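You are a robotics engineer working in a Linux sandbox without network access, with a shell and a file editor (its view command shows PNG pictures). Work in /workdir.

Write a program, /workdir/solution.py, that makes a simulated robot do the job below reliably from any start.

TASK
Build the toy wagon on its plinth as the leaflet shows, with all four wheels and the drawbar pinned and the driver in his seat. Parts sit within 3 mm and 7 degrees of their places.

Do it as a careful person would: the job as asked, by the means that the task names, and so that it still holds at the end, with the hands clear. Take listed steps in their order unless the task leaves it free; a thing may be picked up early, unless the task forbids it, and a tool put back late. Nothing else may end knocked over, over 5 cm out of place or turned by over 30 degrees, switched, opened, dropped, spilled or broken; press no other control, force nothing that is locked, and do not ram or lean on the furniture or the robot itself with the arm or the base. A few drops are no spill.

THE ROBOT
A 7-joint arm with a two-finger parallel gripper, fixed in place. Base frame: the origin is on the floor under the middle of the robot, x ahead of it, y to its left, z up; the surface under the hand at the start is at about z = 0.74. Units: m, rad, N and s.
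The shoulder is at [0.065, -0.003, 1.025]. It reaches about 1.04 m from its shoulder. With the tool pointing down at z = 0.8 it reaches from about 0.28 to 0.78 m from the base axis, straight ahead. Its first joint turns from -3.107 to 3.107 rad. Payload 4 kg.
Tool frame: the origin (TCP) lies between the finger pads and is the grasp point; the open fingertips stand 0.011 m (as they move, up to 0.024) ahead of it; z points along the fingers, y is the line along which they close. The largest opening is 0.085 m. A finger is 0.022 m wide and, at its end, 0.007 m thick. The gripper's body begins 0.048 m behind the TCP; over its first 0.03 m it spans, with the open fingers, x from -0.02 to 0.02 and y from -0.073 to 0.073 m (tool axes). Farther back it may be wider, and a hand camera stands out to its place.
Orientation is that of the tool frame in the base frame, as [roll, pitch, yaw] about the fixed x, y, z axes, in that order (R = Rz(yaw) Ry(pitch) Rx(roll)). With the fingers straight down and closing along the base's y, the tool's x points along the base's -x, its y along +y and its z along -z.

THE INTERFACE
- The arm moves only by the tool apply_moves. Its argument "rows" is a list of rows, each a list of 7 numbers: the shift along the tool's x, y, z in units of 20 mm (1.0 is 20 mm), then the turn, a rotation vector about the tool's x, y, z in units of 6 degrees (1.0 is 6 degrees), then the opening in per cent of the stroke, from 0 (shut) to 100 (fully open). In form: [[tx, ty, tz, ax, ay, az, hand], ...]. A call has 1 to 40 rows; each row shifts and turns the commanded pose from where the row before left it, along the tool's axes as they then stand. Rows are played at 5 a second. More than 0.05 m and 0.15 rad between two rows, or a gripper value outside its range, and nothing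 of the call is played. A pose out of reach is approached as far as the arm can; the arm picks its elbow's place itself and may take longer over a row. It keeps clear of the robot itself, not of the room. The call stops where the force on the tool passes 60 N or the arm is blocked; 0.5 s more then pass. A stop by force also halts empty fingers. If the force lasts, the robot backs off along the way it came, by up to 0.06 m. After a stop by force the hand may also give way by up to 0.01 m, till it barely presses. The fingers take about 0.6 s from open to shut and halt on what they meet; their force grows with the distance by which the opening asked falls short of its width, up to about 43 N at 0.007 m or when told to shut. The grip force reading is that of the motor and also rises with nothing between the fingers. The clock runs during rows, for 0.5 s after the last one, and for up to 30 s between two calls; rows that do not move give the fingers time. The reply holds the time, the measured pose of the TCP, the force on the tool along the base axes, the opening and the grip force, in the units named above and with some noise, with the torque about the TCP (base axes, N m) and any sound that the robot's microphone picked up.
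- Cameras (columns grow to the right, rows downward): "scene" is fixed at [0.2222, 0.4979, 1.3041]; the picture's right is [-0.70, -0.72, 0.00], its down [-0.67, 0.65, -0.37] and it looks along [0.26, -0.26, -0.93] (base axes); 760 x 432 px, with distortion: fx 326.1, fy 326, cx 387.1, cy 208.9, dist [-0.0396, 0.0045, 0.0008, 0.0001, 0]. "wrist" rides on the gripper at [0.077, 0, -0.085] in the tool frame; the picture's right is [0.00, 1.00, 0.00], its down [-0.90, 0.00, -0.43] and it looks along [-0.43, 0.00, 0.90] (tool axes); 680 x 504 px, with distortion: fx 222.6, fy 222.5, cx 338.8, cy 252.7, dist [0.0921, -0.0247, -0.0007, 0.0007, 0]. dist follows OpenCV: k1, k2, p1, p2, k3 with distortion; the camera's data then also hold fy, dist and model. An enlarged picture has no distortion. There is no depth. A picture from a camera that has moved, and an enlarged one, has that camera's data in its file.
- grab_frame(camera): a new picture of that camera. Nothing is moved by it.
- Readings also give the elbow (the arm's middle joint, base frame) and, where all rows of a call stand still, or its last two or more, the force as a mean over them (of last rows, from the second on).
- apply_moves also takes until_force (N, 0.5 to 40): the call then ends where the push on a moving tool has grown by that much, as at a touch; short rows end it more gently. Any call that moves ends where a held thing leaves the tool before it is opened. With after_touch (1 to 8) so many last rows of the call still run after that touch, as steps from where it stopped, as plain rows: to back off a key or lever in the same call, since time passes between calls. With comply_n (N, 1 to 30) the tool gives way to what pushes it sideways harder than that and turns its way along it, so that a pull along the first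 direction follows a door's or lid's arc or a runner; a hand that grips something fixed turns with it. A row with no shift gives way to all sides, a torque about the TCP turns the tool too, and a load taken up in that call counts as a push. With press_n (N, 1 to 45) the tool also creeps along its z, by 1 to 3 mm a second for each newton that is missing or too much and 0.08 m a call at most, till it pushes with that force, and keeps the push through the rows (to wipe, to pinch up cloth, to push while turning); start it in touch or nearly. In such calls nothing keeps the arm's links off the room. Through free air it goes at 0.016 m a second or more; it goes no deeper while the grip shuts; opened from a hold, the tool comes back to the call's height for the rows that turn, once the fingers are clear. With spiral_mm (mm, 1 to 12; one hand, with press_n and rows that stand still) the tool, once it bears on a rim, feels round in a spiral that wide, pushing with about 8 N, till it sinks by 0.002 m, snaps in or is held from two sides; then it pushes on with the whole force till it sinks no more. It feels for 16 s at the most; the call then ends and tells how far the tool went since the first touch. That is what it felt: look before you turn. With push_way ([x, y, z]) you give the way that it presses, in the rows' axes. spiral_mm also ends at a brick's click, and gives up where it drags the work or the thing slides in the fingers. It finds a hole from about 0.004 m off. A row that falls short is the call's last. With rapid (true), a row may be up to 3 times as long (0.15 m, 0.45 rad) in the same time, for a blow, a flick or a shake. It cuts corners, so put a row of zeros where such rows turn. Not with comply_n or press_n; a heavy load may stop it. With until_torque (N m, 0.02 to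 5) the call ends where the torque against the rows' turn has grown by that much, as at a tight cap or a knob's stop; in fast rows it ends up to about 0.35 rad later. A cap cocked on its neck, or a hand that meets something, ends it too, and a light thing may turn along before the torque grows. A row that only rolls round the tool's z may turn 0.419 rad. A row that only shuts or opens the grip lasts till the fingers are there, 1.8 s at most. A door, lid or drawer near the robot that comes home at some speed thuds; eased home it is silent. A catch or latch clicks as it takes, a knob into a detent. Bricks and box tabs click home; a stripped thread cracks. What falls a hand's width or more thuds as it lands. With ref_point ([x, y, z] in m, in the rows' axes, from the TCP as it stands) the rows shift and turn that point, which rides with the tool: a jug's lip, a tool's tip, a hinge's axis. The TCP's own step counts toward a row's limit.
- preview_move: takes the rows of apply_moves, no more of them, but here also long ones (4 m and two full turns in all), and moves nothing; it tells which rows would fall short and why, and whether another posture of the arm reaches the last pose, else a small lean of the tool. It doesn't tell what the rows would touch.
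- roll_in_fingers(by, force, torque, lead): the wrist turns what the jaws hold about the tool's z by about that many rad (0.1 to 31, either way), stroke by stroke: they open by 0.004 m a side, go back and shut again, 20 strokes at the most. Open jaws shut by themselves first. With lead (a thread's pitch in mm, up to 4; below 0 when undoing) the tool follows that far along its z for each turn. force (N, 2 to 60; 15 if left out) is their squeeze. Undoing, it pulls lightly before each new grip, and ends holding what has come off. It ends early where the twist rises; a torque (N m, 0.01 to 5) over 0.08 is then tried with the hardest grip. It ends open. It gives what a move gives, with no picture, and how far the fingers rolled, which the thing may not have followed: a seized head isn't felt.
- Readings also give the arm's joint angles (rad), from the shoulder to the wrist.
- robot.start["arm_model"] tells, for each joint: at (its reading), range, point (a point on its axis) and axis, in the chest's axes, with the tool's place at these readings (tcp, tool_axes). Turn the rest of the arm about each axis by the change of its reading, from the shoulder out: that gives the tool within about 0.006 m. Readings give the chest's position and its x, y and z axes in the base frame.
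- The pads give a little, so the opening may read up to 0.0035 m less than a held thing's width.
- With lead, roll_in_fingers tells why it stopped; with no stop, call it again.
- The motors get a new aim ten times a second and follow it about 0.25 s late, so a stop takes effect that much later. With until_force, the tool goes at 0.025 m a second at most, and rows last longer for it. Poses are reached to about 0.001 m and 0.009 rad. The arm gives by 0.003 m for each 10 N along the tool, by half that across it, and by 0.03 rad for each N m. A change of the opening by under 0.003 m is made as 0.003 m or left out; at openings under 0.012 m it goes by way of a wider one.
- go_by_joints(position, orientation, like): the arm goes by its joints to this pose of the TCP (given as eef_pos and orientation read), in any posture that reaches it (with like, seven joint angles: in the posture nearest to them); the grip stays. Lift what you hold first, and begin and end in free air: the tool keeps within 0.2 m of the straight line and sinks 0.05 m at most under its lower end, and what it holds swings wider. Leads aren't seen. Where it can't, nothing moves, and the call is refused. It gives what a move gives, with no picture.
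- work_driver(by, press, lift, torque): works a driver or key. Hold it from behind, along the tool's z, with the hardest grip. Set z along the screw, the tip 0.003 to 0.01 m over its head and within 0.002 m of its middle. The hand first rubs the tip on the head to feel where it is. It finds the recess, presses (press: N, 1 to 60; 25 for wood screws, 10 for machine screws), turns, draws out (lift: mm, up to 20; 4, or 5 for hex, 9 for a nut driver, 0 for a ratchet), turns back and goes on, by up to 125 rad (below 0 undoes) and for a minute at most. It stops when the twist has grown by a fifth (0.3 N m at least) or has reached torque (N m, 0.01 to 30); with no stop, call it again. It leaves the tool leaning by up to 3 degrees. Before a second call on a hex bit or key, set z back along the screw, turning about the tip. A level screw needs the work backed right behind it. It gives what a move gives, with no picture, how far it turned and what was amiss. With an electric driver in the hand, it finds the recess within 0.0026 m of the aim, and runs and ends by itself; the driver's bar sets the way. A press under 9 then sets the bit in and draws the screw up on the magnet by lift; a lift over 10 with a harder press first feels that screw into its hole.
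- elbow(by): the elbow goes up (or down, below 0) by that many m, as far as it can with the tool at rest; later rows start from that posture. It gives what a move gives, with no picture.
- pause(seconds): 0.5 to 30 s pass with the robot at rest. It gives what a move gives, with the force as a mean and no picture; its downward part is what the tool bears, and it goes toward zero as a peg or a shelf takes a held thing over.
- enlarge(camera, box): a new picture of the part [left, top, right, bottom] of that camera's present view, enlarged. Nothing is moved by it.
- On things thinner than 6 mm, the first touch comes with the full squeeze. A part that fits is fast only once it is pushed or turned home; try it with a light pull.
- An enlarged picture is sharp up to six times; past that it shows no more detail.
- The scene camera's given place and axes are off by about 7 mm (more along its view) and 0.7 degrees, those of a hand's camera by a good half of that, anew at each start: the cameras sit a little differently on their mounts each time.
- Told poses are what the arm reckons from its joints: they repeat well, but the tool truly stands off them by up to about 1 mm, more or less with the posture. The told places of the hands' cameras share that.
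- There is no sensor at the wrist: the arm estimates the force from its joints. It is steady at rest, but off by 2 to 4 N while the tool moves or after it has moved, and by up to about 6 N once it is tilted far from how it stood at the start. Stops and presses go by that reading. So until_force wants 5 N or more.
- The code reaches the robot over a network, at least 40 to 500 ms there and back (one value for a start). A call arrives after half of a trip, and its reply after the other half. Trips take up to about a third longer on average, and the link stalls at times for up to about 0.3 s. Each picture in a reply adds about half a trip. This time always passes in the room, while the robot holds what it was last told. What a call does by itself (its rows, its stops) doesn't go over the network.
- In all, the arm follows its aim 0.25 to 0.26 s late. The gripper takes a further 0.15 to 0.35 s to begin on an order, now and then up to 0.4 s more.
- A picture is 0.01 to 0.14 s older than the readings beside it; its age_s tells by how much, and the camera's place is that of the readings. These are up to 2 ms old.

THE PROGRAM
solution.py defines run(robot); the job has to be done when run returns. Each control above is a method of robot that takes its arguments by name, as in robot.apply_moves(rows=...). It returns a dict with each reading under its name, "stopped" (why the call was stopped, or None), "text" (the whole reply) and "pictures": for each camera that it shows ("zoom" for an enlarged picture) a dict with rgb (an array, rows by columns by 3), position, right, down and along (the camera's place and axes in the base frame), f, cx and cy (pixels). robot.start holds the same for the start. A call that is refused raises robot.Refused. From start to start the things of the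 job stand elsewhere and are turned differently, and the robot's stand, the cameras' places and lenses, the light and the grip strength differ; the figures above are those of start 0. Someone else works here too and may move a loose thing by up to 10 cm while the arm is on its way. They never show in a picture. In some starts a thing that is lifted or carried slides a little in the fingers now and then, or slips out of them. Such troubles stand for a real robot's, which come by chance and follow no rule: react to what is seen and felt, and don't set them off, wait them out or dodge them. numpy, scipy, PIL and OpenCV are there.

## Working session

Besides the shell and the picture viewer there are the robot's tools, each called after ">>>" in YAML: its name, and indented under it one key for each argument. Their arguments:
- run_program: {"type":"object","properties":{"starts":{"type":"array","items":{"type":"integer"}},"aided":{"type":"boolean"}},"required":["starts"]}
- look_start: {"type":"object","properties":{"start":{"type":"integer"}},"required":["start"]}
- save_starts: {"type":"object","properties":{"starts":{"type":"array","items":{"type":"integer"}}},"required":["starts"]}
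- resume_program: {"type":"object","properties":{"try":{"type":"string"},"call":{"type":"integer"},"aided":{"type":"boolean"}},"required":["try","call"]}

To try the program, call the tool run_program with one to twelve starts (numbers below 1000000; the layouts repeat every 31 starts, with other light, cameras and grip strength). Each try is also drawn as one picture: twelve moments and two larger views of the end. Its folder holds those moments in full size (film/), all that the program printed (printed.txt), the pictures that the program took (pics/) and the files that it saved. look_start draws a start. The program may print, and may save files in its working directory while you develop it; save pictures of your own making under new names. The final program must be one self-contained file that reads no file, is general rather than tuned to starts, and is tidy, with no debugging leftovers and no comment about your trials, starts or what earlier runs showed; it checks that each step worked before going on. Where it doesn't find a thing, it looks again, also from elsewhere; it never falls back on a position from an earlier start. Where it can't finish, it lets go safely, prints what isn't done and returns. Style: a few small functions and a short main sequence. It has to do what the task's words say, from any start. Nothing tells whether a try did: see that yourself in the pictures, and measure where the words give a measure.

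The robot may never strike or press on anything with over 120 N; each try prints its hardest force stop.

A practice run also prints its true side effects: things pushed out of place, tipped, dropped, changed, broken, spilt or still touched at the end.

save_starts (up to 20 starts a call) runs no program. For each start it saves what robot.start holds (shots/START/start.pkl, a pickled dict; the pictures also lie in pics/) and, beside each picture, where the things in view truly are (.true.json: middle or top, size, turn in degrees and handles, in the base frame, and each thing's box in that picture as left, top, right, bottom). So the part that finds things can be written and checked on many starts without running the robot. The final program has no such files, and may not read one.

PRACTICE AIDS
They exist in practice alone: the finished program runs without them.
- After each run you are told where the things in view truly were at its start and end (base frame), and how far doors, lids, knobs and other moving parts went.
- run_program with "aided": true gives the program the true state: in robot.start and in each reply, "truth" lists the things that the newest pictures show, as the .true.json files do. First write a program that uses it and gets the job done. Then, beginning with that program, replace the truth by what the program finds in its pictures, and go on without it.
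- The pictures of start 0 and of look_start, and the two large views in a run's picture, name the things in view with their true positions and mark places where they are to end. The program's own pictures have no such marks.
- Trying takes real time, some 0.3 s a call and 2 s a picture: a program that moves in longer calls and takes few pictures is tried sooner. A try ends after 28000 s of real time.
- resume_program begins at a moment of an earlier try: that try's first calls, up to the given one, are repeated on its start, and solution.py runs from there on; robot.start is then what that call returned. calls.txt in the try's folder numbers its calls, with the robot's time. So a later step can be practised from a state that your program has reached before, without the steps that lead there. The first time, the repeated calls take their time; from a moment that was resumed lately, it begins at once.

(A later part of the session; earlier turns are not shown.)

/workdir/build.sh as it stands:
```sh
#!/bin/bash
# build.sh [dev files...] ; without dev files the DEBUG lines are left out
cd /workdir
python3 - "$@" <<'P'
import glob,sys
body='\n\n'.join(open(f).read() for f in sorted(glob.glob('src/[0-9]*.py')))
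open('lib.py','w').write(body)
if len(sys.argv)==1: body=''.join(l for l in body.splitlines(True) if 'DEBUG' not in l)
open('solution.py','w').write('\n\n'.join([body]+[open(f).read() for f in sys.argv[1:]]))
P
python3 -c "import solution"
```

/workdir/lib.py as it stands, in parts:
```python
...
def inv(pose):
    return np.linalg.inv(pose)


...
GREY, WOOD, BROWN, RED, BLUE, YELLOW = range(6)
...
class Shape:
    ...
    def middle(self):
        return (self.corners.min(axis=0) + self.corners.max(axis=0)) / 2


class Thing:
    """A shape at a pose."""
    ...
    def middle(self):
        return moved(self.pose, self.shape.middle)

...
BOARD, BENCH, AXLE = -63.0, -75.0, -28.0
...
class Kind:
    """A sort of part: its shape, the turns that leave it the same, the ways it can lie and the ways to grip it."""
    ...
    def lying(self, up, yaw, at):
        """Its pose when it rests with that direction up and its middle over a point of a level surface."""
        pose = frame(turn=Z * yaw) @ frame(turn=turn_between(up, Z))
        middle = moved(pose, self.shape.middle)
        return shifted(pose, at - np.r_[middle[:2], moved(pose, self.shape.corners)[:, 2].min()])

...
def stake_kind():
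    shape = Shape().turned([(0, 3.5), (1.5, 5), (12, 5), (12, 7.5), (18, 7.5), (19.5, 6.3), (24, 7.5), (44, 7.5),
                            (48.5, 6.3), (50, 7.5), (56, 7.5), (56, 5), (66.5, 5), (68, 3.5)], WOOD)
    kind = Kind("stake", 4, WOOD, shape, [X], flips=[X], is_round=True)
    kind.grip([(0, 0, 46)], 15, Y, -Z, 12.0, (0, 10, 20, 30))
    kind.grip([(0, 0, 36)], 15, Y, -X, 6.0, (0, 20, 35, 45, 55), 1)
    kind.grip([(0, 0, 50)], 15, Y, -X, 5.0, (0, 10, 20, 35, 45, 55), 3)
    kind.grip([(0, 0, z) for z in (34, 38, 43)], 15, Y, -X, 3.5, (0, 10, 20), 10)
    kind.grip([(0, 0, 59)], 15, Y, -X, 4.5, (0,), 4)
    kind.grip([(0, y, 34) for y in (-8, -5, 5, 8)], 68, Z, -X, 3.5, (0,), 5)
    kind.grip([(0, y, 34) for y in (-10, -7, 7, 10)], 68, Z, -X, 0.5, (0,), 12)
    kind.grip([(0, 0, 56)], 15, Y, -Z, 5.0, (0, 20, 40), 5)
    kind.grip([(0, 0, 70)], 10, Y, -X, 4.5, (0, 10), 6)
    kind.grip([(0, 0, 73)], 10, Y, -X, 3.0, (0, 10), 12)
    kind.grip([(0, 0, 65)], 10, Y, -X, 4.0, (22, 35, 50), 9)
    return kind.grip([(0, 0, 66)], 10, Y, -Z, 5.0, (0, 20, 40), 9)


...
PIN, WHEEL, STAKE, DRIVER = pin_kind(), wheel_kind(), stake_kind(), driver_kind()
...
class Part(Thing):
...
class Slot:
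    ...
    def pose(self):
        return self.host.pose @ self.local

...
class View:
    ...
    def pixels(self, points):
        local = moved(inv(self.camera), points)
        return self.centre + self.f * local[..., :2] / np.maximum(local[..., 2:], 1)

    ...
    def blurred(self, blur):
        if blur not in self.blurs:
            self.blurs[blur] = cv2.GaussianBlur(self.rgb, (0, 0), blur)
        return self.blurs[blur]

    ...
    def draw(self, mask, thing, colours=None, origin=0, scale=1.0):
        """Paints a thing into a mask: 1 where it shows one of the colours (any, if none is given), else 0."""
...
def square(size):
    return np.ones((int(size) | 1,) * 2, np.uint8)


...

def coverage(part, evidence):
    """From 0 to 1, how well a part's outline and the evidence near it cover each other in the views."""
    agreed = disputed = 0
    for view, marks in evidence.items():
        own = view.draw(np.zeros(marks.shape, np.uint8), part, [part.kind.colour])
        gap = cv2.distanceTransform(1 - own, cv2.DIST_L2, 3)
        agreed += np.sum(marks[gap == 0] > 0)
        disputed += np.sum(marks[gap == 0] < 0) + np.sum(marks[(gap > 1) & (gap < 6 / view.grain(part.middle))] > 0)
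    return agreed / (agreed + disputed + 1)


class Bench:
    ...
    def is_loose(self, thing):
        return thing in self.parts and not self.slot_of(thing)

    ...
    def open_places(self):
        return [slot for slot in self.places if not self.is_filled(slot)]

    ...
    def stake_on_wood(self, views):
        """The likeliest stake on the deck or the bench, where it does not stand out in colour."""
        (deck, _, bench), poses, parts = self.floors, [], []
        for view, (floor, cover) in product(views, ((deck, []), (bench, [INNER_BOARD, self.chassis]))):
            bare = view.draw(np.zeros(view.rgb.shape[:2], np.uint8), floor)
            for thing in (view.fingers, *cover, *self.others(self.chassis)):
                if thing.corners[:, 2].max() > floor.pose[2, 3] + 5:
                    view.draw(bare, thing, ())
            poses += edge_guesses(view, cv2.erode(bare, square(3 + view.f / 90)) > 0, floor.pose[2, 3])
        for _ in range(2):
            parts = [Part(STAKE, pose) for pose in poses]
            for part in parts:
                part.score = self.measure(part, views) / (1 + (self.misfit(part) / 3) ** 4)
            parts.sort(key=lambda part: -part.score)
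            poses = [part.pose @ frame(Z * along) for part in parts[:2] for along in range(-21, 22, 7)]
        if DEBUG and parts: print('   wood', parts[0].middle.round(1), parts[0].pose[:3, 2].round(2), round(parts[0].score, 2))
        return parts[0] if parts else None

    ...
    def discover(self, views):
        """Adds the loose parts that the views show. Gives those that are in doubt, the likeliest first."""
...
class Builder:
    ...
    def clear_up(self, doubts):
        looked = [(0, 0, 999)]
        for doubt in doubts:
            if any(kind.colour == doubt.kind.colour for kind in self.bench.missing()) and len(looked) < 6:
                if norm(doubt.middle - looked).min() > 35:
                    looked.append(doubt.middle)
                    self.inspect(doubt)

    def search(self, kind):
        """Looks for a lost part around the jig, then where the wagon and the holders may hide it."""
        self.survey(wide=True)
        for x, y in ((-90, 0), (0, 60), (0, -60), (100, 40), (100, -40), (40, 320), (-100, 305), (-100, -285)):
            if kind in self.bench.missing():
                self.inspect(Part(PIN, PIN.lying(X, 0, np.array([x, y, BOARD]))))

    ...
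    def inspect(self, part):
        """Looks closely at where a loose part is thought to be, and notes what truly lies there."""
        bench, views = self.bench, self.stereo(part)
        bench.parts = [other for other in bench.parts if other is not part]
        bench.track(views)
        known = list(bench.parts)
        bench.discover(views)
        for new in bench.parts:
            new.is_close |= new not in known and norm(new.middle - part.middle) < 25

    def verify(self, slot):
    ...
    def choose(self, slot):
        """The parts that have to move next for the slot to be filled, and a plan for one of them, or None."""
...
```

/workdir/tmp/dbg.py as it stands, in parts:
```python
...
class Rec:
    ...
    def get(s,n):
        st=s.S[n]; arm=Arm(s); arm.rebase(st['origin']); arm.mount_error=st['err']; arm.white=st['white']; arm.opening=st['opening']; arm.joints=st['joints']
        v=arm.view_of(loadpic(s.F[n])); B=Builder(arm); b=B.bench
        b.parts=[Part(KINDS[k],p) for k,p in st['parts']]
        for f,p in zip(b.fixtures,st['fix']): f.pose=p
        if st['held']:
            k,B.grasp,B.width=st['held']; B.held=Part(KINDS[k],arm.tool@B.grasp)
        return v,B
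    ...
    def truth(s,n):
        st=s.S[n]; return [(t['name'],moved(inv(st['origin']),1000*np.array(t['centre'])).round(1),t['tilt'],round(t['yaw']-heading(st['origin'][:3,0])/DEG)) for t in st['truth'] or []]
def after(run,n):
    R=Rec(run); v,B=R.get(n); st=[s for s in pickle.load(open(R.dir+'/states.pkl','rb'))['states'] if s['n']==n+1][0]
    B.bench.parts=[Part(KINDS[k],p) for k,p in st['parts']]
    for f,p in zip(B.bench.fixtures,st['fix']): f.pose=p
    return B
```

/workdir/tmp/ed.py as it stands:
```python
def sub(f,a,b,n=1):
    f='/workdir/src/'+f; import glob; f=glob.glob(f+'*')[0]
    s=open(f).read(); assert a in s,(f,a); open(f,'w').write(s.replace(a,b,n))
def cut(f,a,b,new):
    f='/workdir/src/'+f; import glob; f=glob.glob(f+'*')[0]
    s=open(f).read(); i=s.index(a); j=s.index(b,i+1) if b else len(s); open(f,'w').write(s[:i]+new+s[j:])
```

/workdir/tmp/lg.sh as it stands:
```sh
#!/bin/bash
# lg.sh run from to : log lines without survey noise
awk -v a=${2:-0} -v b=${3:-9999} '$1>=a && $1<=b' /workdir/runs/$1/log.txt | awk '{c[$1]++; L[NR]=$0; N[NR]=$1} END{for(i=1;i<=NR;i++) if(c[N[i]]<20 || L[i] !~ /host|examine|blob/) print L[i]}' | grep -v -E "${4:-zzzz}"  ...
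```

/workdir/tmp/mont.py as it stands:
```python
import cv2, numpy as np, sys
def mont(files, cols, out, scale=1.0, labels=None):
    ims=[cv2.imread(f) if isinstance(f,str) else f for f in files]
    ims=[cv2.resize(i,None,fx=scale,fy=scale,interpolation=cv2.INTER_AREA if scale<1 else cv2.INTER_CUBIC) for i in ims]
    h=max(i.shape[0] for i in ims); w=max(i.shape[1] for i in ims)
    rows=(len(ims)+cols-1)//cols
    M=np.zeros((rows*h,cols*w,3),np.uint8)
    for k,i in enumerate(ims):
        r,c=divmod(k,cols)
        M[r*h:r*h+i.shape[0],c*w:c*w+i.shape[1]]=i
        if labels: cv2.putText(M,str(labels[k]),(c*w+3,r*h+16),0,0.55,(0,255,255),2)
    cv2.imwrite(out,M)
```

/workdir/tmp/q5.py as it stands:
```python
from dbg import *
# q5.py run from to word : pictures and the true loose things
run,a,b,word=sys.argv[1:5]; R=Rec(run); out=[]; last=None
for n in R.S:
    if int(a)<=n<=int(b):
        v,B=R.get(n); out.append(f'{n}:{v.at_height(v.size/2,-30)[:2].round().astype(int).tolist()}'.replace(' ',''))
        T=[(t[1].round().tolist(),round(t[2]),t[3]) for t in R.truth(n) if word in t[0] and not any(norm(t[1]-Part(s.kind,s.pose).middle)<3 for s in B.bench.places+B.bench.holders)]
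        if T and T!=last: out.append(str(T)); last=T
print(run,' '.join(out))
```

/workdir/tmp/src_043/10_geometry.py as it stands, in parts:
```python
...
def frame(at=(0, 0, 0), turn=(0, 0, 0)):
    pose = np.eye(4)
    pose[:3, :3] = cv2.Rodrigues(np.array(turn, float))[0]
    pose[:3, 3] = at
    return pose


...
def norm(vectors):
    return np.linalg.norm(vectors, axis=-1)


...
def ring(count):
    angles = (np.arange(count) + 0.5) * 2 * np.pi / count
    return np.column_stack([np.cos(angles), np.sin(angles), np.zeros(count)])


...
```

```bash
cd /workdir && cat src/30_vision.py
```

```text
# ---------------------------------------------------------------- seeing

# For each colour, the ranges of its warmth, log(r / b), and its redness, log(r b / g g), once the jig is made neutral.
HUES = np.array([(-0.2, 0.2, -0.2, 0.2), (0.22, 0.95, -0.35, 0.15), (0.24, 1.0, -0.03, 0.27), (0.5, 9, 0.4, 9),
                 (-9, -0.36, -0.5, 0.5), (0.8, 9, -9, -0.4)])


def likeness(rgb, colour):
    """From 0 to 1, how much the pixels look like the colour."""
    logs, hues = np.log(rgb + 5), HUES[colour]
    warmth, redness = logs @ np.float32([1, 0, -1]), logs @ np.float32([1, -2, 1])
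    inside = np.minimum(np.minimum(warmth - hues[..., 0], hues[..., 1] - warmth),
                        np.minimum(redness - hues[..., 2], hues[..., 3] - redness))
    return np.clip(0.5 + inside / 0.14, 0, 1)


class View:
    """A picture without distortion, with the poses of the camera and the fingers as it was taken."""

    def __init__(self, picture, camera, fingers, white):
        self.rgb = (picture["rgb"] / white).astype(np.float32)
        self.f, self.centre = picture["f"], np.array([picture["cx"], picture["cy"]])
        self.size = np.array(self.rgb.shape[1::-1])
        self.camera, self.fingers = camera, fingers
        self.blurs = {}

    @property
    def eye(self):
        return self.camera[:3, 3]

    def pixels(self, points):
        local = moved(inv(self.camera), points)
        return self.centre + self.f * local[..., :2] / np.maximum(local[..., 2:], 1)

    def ray(self, pixel):
        return unit(self.camera[:3, :3] @ np.r_[(pixel - self.centre) / self.f, 1])

    def at_height(self, pixel, height):
        ray = self.ray(pixel)
        return self.eye + ray * (height - self.eye[2]) / min(ray[2], -0.01)

    def grain(self, point):
        """How long a pixel is at the point."""
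        return max((point - self.eye) @ self.camera[:3, 2], 1) / self.f

    def blurred(self, blur):
        if blur not in self.blurs:
            self.blurs[blur] = cv2.GaussianBlur(self.rgb, (0, 0), blur)
        return self.blurs[blur]

    def colours(self, pixels, blur=0.7):
        return cv2.remap(self.blurred(blur), pixels.astype(np.float32), None, cv2.INTER_LINEAR,
                         borderMode=cv2.BORDER_REPLICATE)

    def shows(self, points, things=()):
        """Which of the points are in the picture, with neither the fingers nor the things before them."""
        pixels = self.pixels(points)
        seen = np.all((pixels > 3) & (pixels < self.size - 4), axis=1)
        for thing in (self.fingers, *things):
            outline = self.pixels(thing.corners)
            near = seen & np.all((pixels > outline.min(axis=0) - 15) & (pixels < outline.max(axis=0) + 15), axis=1)
            if near.any():
                ahead = points[near] + 2.5 * unit(self.eye - points[near])
                seen[near] = ~thing.hides(ahead, self.eye, 0.6)
        return seen

    def draw(self, mask, thing, colours=None, origin=0, scale=1.0):
        """Paints a thing into a mask: 1 where it shows one of the colours (any, if none is given), else 0."""
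        pieces = [(moved(inv(self.camera) @ thing.pose, corners), own) for corners, own in thing.shape.hulls]
        for local, own in sorted(pieces, key=lambda piece: -norm(piece[0].mean(axis=0))):
            ahead, behind = local[local[:, 2] > 5][:, None], local[local[:, 2] <= 5]
            cuts = ahead + (behind - ahead) * (ahead[..., 2:] - 5) / (ahead[..., 2:] - behind[:, 2:])
            local = np.hstack([ahead, cuts]).reshape(-1, 3)
            if len(local):
                pixels = (self.centre + self.f * local[:, :2] / local[:, 2:] - origin) * scale
                outline = cv2.convexHull(np.round(pixels * 8).astype(np.int32))
                cv2.fillConvexPoly(mask, outline, int(colours is None or own in colours), shift=3)
        return mask


def visible_edges(thing, view, others):
    """The edge samples that the view should show: points, outward normals across the line of sight, colours, sorts."""
    edges = thing.shape.edges
    sight = unit(moved(inv(thing.pose), view.eye) - edges[:, :3])
    one, other = dot(sight, edges[:, 6:9]), dot(sight, edges[:, 9:12])
    sorts = np.where((one * other < 0) & (edges[:, 13] != RIM), OUTLINE, edges[:, 13])
    keep = np.choose(sorts.astype(int), [one * other < 0, np.minimum(one, other) > 0.15, one > 0.2])
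    away = np.where(((one > other) | (sorts == RIM))[:, None], edges[:, 9:12], edges[:, 6:9])[keep]
    edges, sorts, out = edges[keep], sorts[keep], unit(np.cross(edges[keep, 3:6], sight[keep]))
    out = (out * np.sign(dot(out, away))[:, None]) @ thing.pose[:3, :3].T
    points = moved(thing.pose, edges[:, :3])
    off = moved(thing.pose, edges[:, :3] + 0.3 * unit(edges[:, 6:9] + edges[:, 9:12]))
    keep = view.shows(points, others) & ~thing.hides(off + 0.2 * out * (sorts == OUTLINE)[:, None], view.eye, 0)
    return points[keep], out[keep], edges[keep, 12].astype(int), sorts[keep]


def match_edges(thing, view, others, reach):
    """Looks for each visible edge sample within reach. Gives points, normals, how far along its normal each edge
    was found, whether it was found, and how long a pixel is there."""
    points, out, colours, sorts = visible_edges(thing, view, others)
    if not len(points):
        return points, out, np.zeros(0), np.zeros(0, bool), np.ones(0)
    pixels = view.pixels(points)
    across = unit((out @ view.camera[:3, :3])[:, :2])
    grain = 0.1 / dot(view.pixels(points + 0.1 * out) - pixels, across)
    stride = max(1, int(round(reach / np.median(grain) / 12)))
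    span = int(np.clip(reach / np.median(grain) / stride, 3, 18))
    steps = np.arange(-span - 3, span + 4) * stride
    track = pixels[:, None] + steps[:, None] * across[:, None]
    beside = (across @ [[0, 1], [-1, 0]])[:, None] * 1.5
    rgb = sum(view.colours(track + k * beside, 0.7 * min(stride, 3)) for k in (-1, 0, 1)) / 3
    like = likeness(rgb, colours[:, None])
    slope = norm(rgb[:, 2:] - rgb[:, :-2])
    strength = slope / (norm(rgb[:, 1:-1]) + 40)
    before, here, after = slope[:, 1:-3], slope[:, 2:-2], slope[:, 3:-1]
    merit = np.sqrt(strength[:, 2:-2]) * ((here >= before) & (here > after) & (strength[:, 2:-2] > 0.025))
    merit *= norm(rgb[:, 6:] - rgb[:, :-6]) > 0.05 * (norm(rgb[:, 3:-3]) + 40)
    merit *= like[:, :-6] * (1 - 0.6 * like[:, 6:] * (sorts == OUTLINE)[:, None])
    merit *= (sorts != RIM)[:, None] | (norm(rgb[:, 5:-1]) < norm(rgb[:, 1:-5]))
    merit *= np.exp(-0.7 * np.linspace(-1, 1, 2 * span + 1) ** 2)
    best = np.arange(len(points)), merit.argmax(axis=1)
    fine = (after[best] - before[best]) / np.maximum(4 * here[best] - 2 * before[best] - 2 * after[best], 1e-6)
    return points, out, (steps[3:-3][best[1]] + stride * np.clip(fine, -1, 1)) * grain, merit[best] > 0.03, grain


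def levers(pivot, points, normals):
    """How far the points go along their normals for a shift and turn of the pivot's frame."""
    normals = normals @ pivot[:3, :3]
    return np.hstack([normals, np.cross(moved(inv(pivot), points), normals)])


def robust_step(rows, gaps, noise, state, spread, reach):
    """The change of state that closes most of the gaps, where the state is expected within spread of 0."""
    step, share = np.zeros(len(state)), min(1.0, 60 / max(len(gaps), 1))
    for scale in (reach, reach / 2, reach / 4, reach / 6):
        scale = np.maximum(scale, 1.5 * noise)
        weights = share / np.maximum(noise, scale / 3) ** 2 / (1 + ((gaps - rows @ step) / scale) ** 2) ** 2
        step = np.linalg.solve(rows.T * weights @ rows + np.diag(spread ** -2.0),
                               rows.T @ (weights * gaps) - state / spread ** 2)
    return step


def reaches(first):
    return [first] + [first * 0.6 ** k for k in range(12) if first * 0.6 ** k > 0.6] + [0.6, 0.5]


def edge_count(thing, views, others):
    return sum(len(visible_edges(thing, view, others)[0]) for view in views)


def fit(thing, views, spread, others=(), reach=4.0, pivot=None, least=0):
    """Fits a thing's edges to the views, which may disagree a little. spread tells by how much the thing may be off,
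    in mm and degrees along the pivot's axes. Gives the pose and the share of the edge samples, counted as so many
    at least, that lie where they should."""
    pivot = frame(thing.middle) if pivot is None else pivot
    spread = np.r_[spread[:3], np.radians(spread[3:]), [0.6 if len(views) > 1 else 0.001] * 3 * len(views)]
    state, pose = 0 * spread, thing.pose
    if not views:
        return pose, 0.0
    for reach in reaches(reach):
        matches = [match_edges(Thing(thing.shape, shifted(pose, slack)), view, others, reach)
                   for view, slack in zip(views, state[6:].reshape(-1, 3))]
        points, out, gaps, found, grain = (np.concatenate(column) for column in zip(*matches))
        if found.sum() < 12:
            return thing.pose, 0.0
        rows = np.hstack([levers(pivot @ frame(state[:3]), points, out), block_diag(*(match[1] for match in matches))])
        step = robust_step(rows[found], gaps[found], 0.06 + 0.4 * grain[found], state, spread, reach)
        state += step
        pose = pivot @ frame(state[:3], state[3:6]) @ inv(pivot) @ thing.pose
    return pose, np.sum(found & (np.abs(gaps - rows @ step) < 0.3 + 0.8 * grain)) / max(len(found), least)


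def plan_view(view, picture, pose, size):
    """A view's picture laid out on the xy plane of a pose, from its origin on, at one pixel a millimetre."""
    y, x = np.indices((size, size))
    pixels = view.pixels(moved(pose, np.dstack([x, y, 0 * x])))
    return cv2.remap(picture, pixels.astype(np.float32), None, cv2.INTER_LINEAR)


def spot_deck(view, height):
    """The pose of the deck from the pattern of its holes, or None; height is about where its top is."""
    corner = np.round(view.eye[:2]) - 700
    plan = plan_view(view, view.blurred(0.7), frame((*corner, height)), 1400)
    filled = cv2.morphologyEx(plan, cv2.MORPH_CLOSE, np.ones((17, 17), np.uint8))
    dark = (plan[..., 0] < 0.68 * filled[..., 0]) & (filled[..., 0] > 1.25 * filled[..., 2])
    _, _, stats, centres = cv2.connectedComponentsWithStats(dark.astype(np.uint8))
    centres = centres[(stats[:, 4] > 8) & (stats[:, 2:4].max(axis=1) < 20)] + corner
    if len(centres) < 6:
        return None
    spots, holes, tree = centres @ (1, 1j), DECK_HOLES @ (1, 1j), cKDTree(centres)
    best, pose = 0, None
    for a, b in ((1, 4), (2, 3), (3, 6)):
        turns = (spots[None] - spots[:, None]) / (holes[b] - holes[a])
        for i, j in np.argwhere(np.abs(np.abs(turns) - 1) < 0.15):
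            expected = spots[i] + turns[i, j] * (holes - holes[a])
            misses, nearest = tree.query(np.column_stack([expected.real, expected.imag]))
            merit = np.sum(np.maximum(3 - misses, 0))
            if np.sum(misses < 2.5) >= 6 and merit > best:
                turn, at = np.polyfit(holes[misses < 2.5], spots[nearest[misses < 2.5]], 1)
                middle = view.eye + ((at.real, at.imag, height) - view.eye) / abs(turn)
                best, pose = merit, frame(middle, Z * np.angle(turn))
    return pose


def rough_mount(chassis, views):
    """The shifts of the chassis, and of the camera on its mount, that bring the deck's holes into line in all views."""
    rows, gaps = [np.diag([0.01, 0.01, 100, 0.05, 0.05, 0.05])], [np.zeros(6)]
    for view in views:
        deck = spot_deck(view, chassis.pose[2, 3])
        if deck is not None:
            rows.append(np.hstack([chassis.pose[:3, :3], -view.camera[:3, :3]]))
            gaps.append((deck - chassis.pose)[:3, 3])
    return np.linalg.lstsq(np.vstack(rows), np.concatenate(gaps), rcond=None)[0].reshape(2, 3)


def fit_mount(chassis, views):
    """Fits the chassis and the error of the camera's mounting together, to views with the hand turned differently."""
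    spread = np.array([20, 20, 0.1, 0.004, 0.004, 0.2, 6, 6, 6, 0.015, 0.015, 0.015])
    state, start, cameras = np.zeros(12), chassis.pose, [view.camera for view in views]
    state[:3], state[6:9] = rough_mount(chassis, views)
    for reach in [6.0, *reaches(6.0), 0.5]:
        chassis.pose, error, columns = start @ frame(state[:3], state[3:6]), frame(state[6:9], state[9:]), []
        for view, camera in zip(views, cameras):
            view.camera = camera @ error
            points, out, gaps, found, grain = match_edges(chassis, view, (), reach)
            rows = np.hstack([levers(chassis.pose, points, out), -levers(view.camera, points, out)])
            columns.append((rows, gaps, found, grain))
        rows, gaps, found, grain = (np.concatenate(column) for column in zip(*columns))
        state += robust_step(rows[found], gaps[found], 0.4 * grain[found], state, spread, reach)
    return error, np.mean(found & (np.abs(gaps) < 0.3 + 0.8 * grain))
```

```bash
cd /workdir/tmp && export OMP_NUM_THREADS=1 && cat show.py && python3 show.py 044_start6219:964 044_start6219:975 044_start6219:984 044_start6219:986 044_start6205:1273 044_start6205:1279
```

```text
from dbg import *
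# show.py run:n ... : pictures with the model as it stood one call later
ims=[];L=[]
for a in sys.argv[1:]:
    run,n=a.split(':'); n=int(n); R=Rec(run); v,B=R.get(n)
    nx=[s for s in pickle.load(open(R.dir+'/states.pkl','rb'))['states'] if s['n']==n+1]
    if nx:
        st=nx[0]; B.bench.parts=[Part(KINDS[k],p) for k,p in st['parts']]
        for f,p in zip(B.bench.fixtures,st['fix']): f.pose=p
        if st['held'] and B.held: B.held.pose=B.arm.tool@st['held'][1]
    T=B.bench.parts+([B.held] if B.held else [])
    ims.append(overlay(v,T,B.bench.others()+T[-1:],gain=150/np.percentile(v.rgb,70))); L.append(a)
    if B.held: print(a,[t for t in R.truth(n) if norm(t[1]-B.held.middle)<40],B.held.middle)
mont(ims,min(len(ims),2 if len(ims)<5 else 3),'/workdir/tmp/a.png',0.85 if len(ims)<5 else 0.7,L)
```

View /workdir/tmp/a.png

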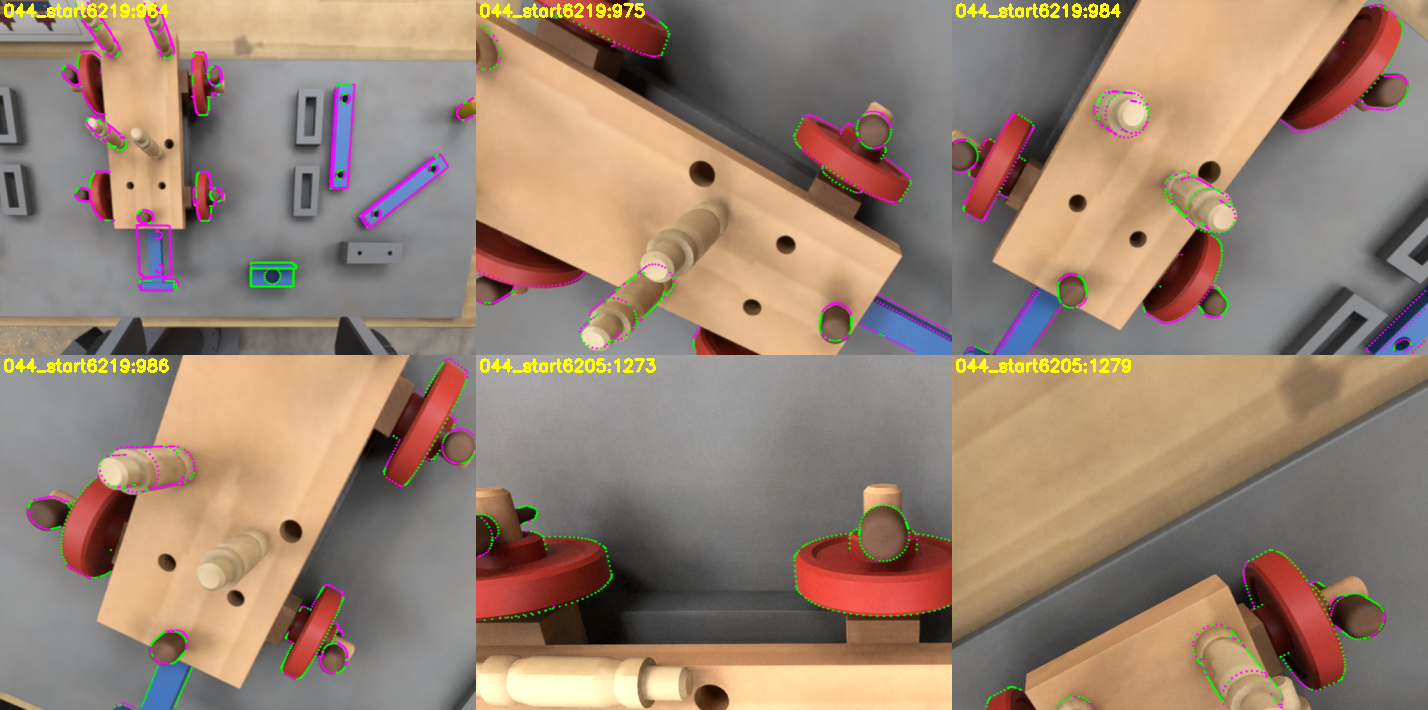

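```bash
cd /workdir/tmp && export OMP_NUM_THREADS=1 && ./lg.sh 044_start6205 1160 1400 'host|examine|track' | cut -c1-110 | head -70; tail -2 ../runs/044_start6205/log.txt
```

```text
1160 blob stake [51.3 -46. 1.2] [0.98 0.02 -0.19] 0.07
1160 wood [-45.6 -15.1 7.4] [-1. 0.01 -0. ] 0.21
1164 blob stake [60.9 -45.7 7.4] [1. -0. -0.] 0.05
1164 wood [-12.2 -21.9 7.4] [0.23 -0.97 0. ] 0.29
1176 blob stake [-4.4 -57.8 20.5] [0.16 0.42 0.89] 0.41
1176 wood [-0.7 -11.7 7.4] [-0.24 -0.97 -0. ] 0.6
1176 Setback: the stake has left its place
1184 wood [114. -169.1 -55.5] [-0.02 -1. -0. ] 0.5
1188 wood [125.6 -149. -67.6] [-0.02 -1. 0. ] 0.38
1192 blob stake [-14.8 -75.8 -46.9] [0.98 -0.04 -0.2 ] 0.03
1192 wood [-43.8 -27.1 18.4] [0.93 -0.1 -0.36] 0.17
1204 blob linchpin [271.8 -594.1 -60.9] [0.92 -0.11 -0.37] 0.01
1204 Setback: the stake has left its place
1220 blob linchpin [284.8 -594.7 -69.7] [0.99 0.04 0.14] 0.34
1220 wood [-0.9 -12.5 7.4] [-0.24 -0.97 0. ] 0.62
1220 STEP 13 stake
1220 route 17.7 [([7, 21, 7], 17, [-8, -28, -12])]
1224 blob stake [-27. -42.2 7.5] [1. -0.09 0. ] 0.26
1224 blob stake [51.5 -37. 6.7] [0.96 -0.15 -0.22] 0.03
1224 wood [-25.7 -19.9 7.4] [-0.99 -0.14 0. ] 0.19
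1224 STEP 13 stake
1233 wood [125.7 -90.2 -67.6] [0.01 -1. 0. ] 0.61
1233 route 33.9 [([125, -56, -68], 58, [-153, 61, -56]), ([-153, 61, -56], 18, [-8, -28, -12])]
1233 STEP 13 stake
1233 route 33.9 [([125, -56, -68], 58, [-153, 61, -56]), ([-153, 61, -56], 18, [-8, -28, -12])]
1238 wood [125.8 -157.9 -73.1] [-0.08 -1. -0. ] 0.03
1238 STEP 13 stake
1249 wood [125.7 -89.6 -67.7] [-0.01 -1. -0. ] 0.59
1254 wood [125. -157.2 -67.6] [-0.1 -0.99 -0. ] 0.43
1258 blob stake [19.7 -47.5 -0.9] [0.99 -0.12 -0.01] 0.06
1258 wood [-37. -15.3 9.5] [0.93 -0.34 -0.16] 0.17
1269 wood [-41.3 24. 16.3] [0.87 -0.26 -0.41] 0.14
1273 blob stake [72.8 -42.9 7. ] [0.96 0.05 -0.26] 0.36
1273 blob stake [26.8 -34.1 7.4] [1. -0.01 -0. ] 0.16
1273 wood [51.4 -39. 12.2] [-1. 0.03 -0.08] 0.46
1277 wood [120. 128.5 -61.5] [0.11 -0.98 0.17] 0.39
1281 blob stake [39.3 -42.6 11.2] [0.95 -0.01 -0.31] 0.38
1281 wood [129.6 -93.8 -67.6] [0. -1. 0.] 0.33
1285 wood [117.6 306.3 -60. ] [0. -1. 0.] 0.47
1293 Setback: no spare stake is to be seen
1294 Not done: stake, side rail, side rail, seat, driver
1293 Setback: no spare stake is to be seen
1294 Not done: stake, side rail, side rail, seat, driver
```

```bash
cd /workdir/tmp && export OMP_NUM_THREADS=1 && cp -r ../src src_044b && python3 - <<'E'
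from ed import *
sub('50','def coverage(part, evidence):','''def upright_guesses(views, things):
    """The stakes standing on the deck whose outlines have most edges under them that none of the things explains."""
    stake, merits = Thing(STAKE.shape, frame()), 0
    spots = np.array(list(product(range(-98, 99), range(-39, 40), [0])))
    rims = np.vstack([ring(12) * radius + Z * height for height, radius in ((12, 7.5), (56, 7.5), (67, 4.5))])
    for view in views:
        slopes = np.minimum(np.hypot(*norm(np.array(np.gradient(np.log(view.blurred(1.0) + 5), axis=(0, 1))))), 0.04)
        known = reduce(view.draw, [view.fingers, *things], np.zeros(slopes.shape, np.uint8))
        slopes[cv2.dilate(known, square(3 + view.f / 90)) > 0] = 0
        merits += cv2.remap(slopes, np.float32(view.pixels(spots[:, None] + rims)), None, cv2.INTER_LINEAR).sum(axis=1)
    for _ in range(4 * bool(views)):
        yield frame(spots[merits.argmax()])
        merits[norm(spots - spots[merits.argmax()]) < 6] = 0


def coverage(part, evidence):''')
sub('50','    stake, merits = Thing(STAKE.shape, frame()), 0\n    spots = np.array(list(product(range(-98, 99), range(-39, 40), [0])))','    spots, merits = np.array(list(product(range(-98, 99), range(-39, 40), [0]))), 0')
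sub('50','(deck, _, bench), poses, parts = self.floors, [], []','(deck, _, bench), poses, parts = self.floors, list(upright_guesses(views, self.parts)), []')
sub('25','Kind("stake", 4, WOOD, shape, [X], flips=[X], is_round=True)','Kind("stake", 4, WOOD, shape, [X], [Z], [X], is_round=True)')
E
head -20 ../src/10_geometry.py
```

```text
"""Builds the toy wagon on its plinth, in the order of the leaflet.

Every part is found by fitting its shape to pictures of the hand camera. A planner picks a grip that suits both
where the part lies and where it goes, by way of a holder or a free spot on the board if it has to; a part that
can't be gripped is first pushed or rolled clear. Each part is measured again in the fingers, put in under a force
guard (the snug pins are twisted in) and looked at afterwards. The main sequence is at the end of the file.

Lengths are in mm, angles in rad unless named otherwise, and poses are 4 x 4 matrices: in the base frame until the
chassis has been measured, in the wagon's frame from then on.
"""
from contextlib import suppress
from functools import lru_cache
from itertools import chain, islice, product

import cv2
import numpy as np
from scipy.linalg import block_diag
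from scipy.spatial import cKDTree
from scipy.spatial.transform import Rotation
```

```bash
cd /workdir/tmp && export OMP_NUM_THREADS=1 && python3 - <<'E'
from ed import *
sub('50','''        known = reduce(view.draw, [view.fingers, *things], np.zeros(slopes.shape, np.uint8))
''','''        known = np.zeros(slopes.shape, np.uint8)
        for thing in (view.fingers, *things):
            view.draw(known, thing)
''')
E
cd .. && ./build.sh && cd tmp && cat > t10.py <<'E'
from dbg import *
# t10.py run:n,n,.. : stake_on_wood on recorded views
lib.DEBUG=False
for a in sys.argv[1:]:
    run,ns=a.split(':'); ns=list(map(int,ns.split(','))); R=Rec(run); V=[R.get(n)[0] for n in ns]; B=after(run,ns[-1]); b=B.bench
    b.parts=[p for p in b.parts if not (p.kind is STAKE and b.is_loose(p))]
    T=[(t[1].round().tolist(),round(t[2])) for n in ns for t in R.truth(n) if 'stake' in t[0] and not any(norm(t[1]-p.middle)<4 for p in b.parts)]
    t=time.time(); p=b.stake_on_wood(V); U=[u[:2,3].round().tolist() for u in upright_guesses(V,b.parts)]
    print(a,'%.0fs'%(time.time()-t),p and (p.middle.round(),p.pose[:3,2].round(2),round(p.score,2)),U[:3],'true',T[:1])
E
A=044_start6219; B=044_start6205; python3 t10.py $A:962,964,966,968 $A:975,977 $A:979,981 $A:984,986 $A:988,990,992,995 $A:1002,1004 $B:1170,1172 $B:1174,1176 $B:1178,1180,1182,1184 $B:1190,1192 $B:1222,1224 $B:1271,1273 $B:1279,1281
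```

```text
044_start6219:962,964,966,968 15s (array([-19., -15.,  34.]), array([ 0., -0.,  1.]), np.float64(0.8)) [[-20.0, -15.0], [-25.0, -19.0], [-27.0, -13.0]] true [([-20.0, -16.0, 34.0], 0)]
044_start6219:975,977 3s (array([-19., -16.,  34.]), array([-0.,  0.,  1.]), np.float64(0.8)) [[-18.0, -17.0], [-21.0, -25.0], [-12.0, -21.0]] true [([-20.0, -16.0, 34.0], 0)]
044_start6219:979,981 7s (array([ 120., -159.,  -68.]), array([ 0.03, -1.  ,  0.  ]), np.float64(0.48)) [[-25.0, 20.0], [-26.0, 33.0], [-28.0, 4.0]] true [([-20.0, -16.0, 34.0], 0)]
044_start6219:984,986 4s (array([-20., -16.,  34.]), array([0., 0., 1.]), np.float64(0.77)) [[-19.0, -17.0], [-12.0, -21.0], [-19.0, -11.0]] true [([-20.0, -16.0, 34.0], 0)]
044_start6219:988,990,992,995 16s (array([-19., -16.,  34.]), array([ 0., -0.,  1.]), np.float64(0.73)) [[-19.0, -16.0], [-25.0, -15.0], [-24.0, -21.0]] true [([-20.0, -16.0, 34.0], 0)]
044_start6219:1002,1004 3s (array([-19., -16.,  34.]), array([0., 0., 1.]), np.float64(0.84)) [[-18.0, -17.0], [-20.0, -23.0], [-14.0, -22.0]] true [([-20.0, -16.0, 34.0], 0)]
044_start6205:1170,1172 7s (array([117., -80., -61.]), array([ 0.05, -1.  , -0.05]), np.float64(0.65)) [[-29.0, 16.0], [-38.0, 3.0], [-29.0, 22.0]] true [([-8.0, -38.0, 34.0], 0)]
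044_start6205:1174,1176 3s (array([ -7., -38.,  34.]), array([ 0., -0.,  1.]), np.float64(0.87)) [[-6.0, -38.0], [-12.0, -38.0], [-8.0, -29.0]] true [([-8.0, -38.0, 34.0], 0)]
044_start6205:1178,1180,1182,1184 13s (array([ -7., -38.,  34.]), array([ 0., -0.,  1.]), np.float64(0.8)) [[-7.0, -38.0], [-11.0, -33.0], [-13.0, -39.0]] true [([-8.0, -38.0, 34.0], 0)]
044_start6205:1190,1192 3s (array([ -7., -38.,  34.]), array([ 0., -0.,  1.]), np.float64(0.87)) [[-6.0, -38.0], [-7.0, -31.0], [-12.0, -37.0]] true [([-8.0, -38.0, 34.0], 0)]
044_start6205:1222,1224 4s (array([ -7., -38.,  34.]), array([ 0., -0.,  1.]), np.float64(0.9)) [[-7.0, -38.0], [-6.0, -32.0], [-14.0, -35.0]] true [([-8.0, -38.0, 34.0], 0)]
044_start6205:1271,1273 3s (array([ 51., -39.,  12.]), array([-1.  ,  0.03, -0.08]), np.float64(0.46)) [[-3.0, -39.0], [-10.0, -39.0], [7.0, -39.0]] true [([-8.0, -38.0, 34.0], 0)]
044_start6205:1279,1281 3s (array([ 98., -29.,  51.]), array([0.05, 0.17, 0.98]), np.float64(0.5)) [[98.0, -37.0], [98.0, -30.0], [92.0, -38.0]] true [([29.0, -39.0, 8.0], 90)]
```

```bash
cd /workdir/tmp && export OMP_NUM_THREADS=1 && python3 - <<'E'
from ed import *
sub('70','''                self.inspect(Part(PIN, PIN.lying(X, 0, np.array([x, y, BOARD]))))''','''                doubts = self.inspect(Part(PIN, PIN.lying(X, 0, np.array([x, y, BOARD]))))
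                self.clear_up(doubt for doubt in doubts if doubt.score > 0.3)''')
sub('70','''and notes what truly lies there."""''','''and notes what truly lies there. Gives the doubts."""''')
sub('70','''        known = list(bench.parts)
        bench.discover(views)
        for new in bench.parts:
            new.is_close |= new not in known and norm(new.middle - part.middle) < 25
''','''        known, doubts = list(bench.parts), bench.discover(views)
        for new in bench.parts:
            new.is_close |= new not in known and norm(new.middle - part.middle) < 25
        return doubts
''')
E
./lg.sh 044_start6208 790 830 'host|examine|track' | cut -c1-130 | head -30; python3 q5.py 044_start6208 790 830 stake; python3 show.py 044_start6208:810 044_start6208:814 2>&1 | tail -1
```

```text
 795 blob stake [-82.6 36.8 -26.5] [0.2 0.22 0.95] 0.01
 800 wood [-39. 7.8 7.3] [-1. 0.09 -0. ] 0.12
 804 wood [18. -31.2 7.5] [-1. 0. 0.] 0.29
 808 blob stake [46.4 48.2 6.9] [0.99 0.05 -0.13] 0.12
 808 wood [67.2 28. 7.4] [0.13 -0.99 0. ] 0.9
 808 route 24.8 [([63, 62, 7], 96, [-8, -29, -12])]
 808 STEP 13 stake
 808 route 24.8 [([63, 62, 7], 96, [-8, -29, -12])]
 812 wood [67. 28. 7.5] [0.13 -0.99 0. ] 0.89
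 812 STEP 13 stake
 812 route 24.7 [([63, 62, 7], 96, [-8, -29, -12])]
 818 shut 0 of 10 [0.1 -0.2 0.3] [-0.4 2.2 0.2]
 820 Setback: the fingers have missed the stake
044_start6208 791:[-117,-9] [([67.0, 28.0, 8.0], 90, -173)] 795:[-116,7] 798:[-14,65] 800:[0,73] 802:[7,-47] 804:[-8,-47] 806:[80,49] 808:[93,49] 810:[62,27] 812:[89,26] 814:[82,-33] 823:[-35,313] [([559.0, 31.0, -66.0], 90, 22), ([14.0, -104.0, -54.0], 90, 31)] 825:[-35,104] 827:[-36,-107] 830:[-35,-316]
```

```bash
cd /workdir/tmp && export OMP_NUM_THREADS=1 && ls ../runs/044_start6208/ && grep -n "^ *81[4-9]" ../runs/044_start6208/calls.txt | cut -c1-250; cat > q7.py <<'E'
from dbg import *
lib.DEBUG=False
R=Rec('044_start6208'); v,B=R.get(814); B=after('044_start6208',814); b=B.bench
p=[p for p in b.parts if p.kind is STAKE and b.is_loose(p)][0]
t=v.fingers.pose@frame(Z*50); g=inv(p.pose)@t; print(p.pose.round(2)); print(g.round(2)); print(t.round(2))
B.arm=R.get(814)[1].arm
parts,plan=B.choose(b.open_places()[0]); s,g,e=plan; print(g,STAKE.costs[g],s.costs[:,g].min(),STAKE.widths[g],STAKE.grips[g].round(2))
E
python3 q7.py
```

```text
calls.txt
film
film.png
log.txt
pics
printed.txt
solution.py
states.pkl
814:814 1990.3 s enlarge
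815:815 1991.9 s apply_moves
816:816 1994.6 s apply_moves
817:817 1996.6 s apply_moves
818:818 1998.1 s apply_moves
819:819 1999.4 s apply_moves
[[-0.14 -0.98  0.12 63.38]
 [-0.   -0.12 -0.99 60.97]
 [ 0.99 -0.14  0.01  7.22]
 [ 0.    0.    0.    1.  ]]
[[-0.56 -0.14 -0.81 22.13]
 [ 0.09 -0.99  0.11 -2.65]
 [-0.82 -0.01  0.57 -3.97]
 [ 0.    0.    0.    1.  ]]
[[-0.11  0.99  0.08 62.42]
 [ 0.81  0.13 -0.58 65.14]
 [-0.58  0.   -0.81 29.45]
 [ 0.    0.    0.    1.  ]]
126 9.0 2.941232176045716 10.0 [[-0.57  0.   -0.82 22.17]
 [ 0.    1.    0.    0.  ]
 [ 0.82  0.   -0.57 71.35]
 [ 0.    0.    0.    1.  ]]
```

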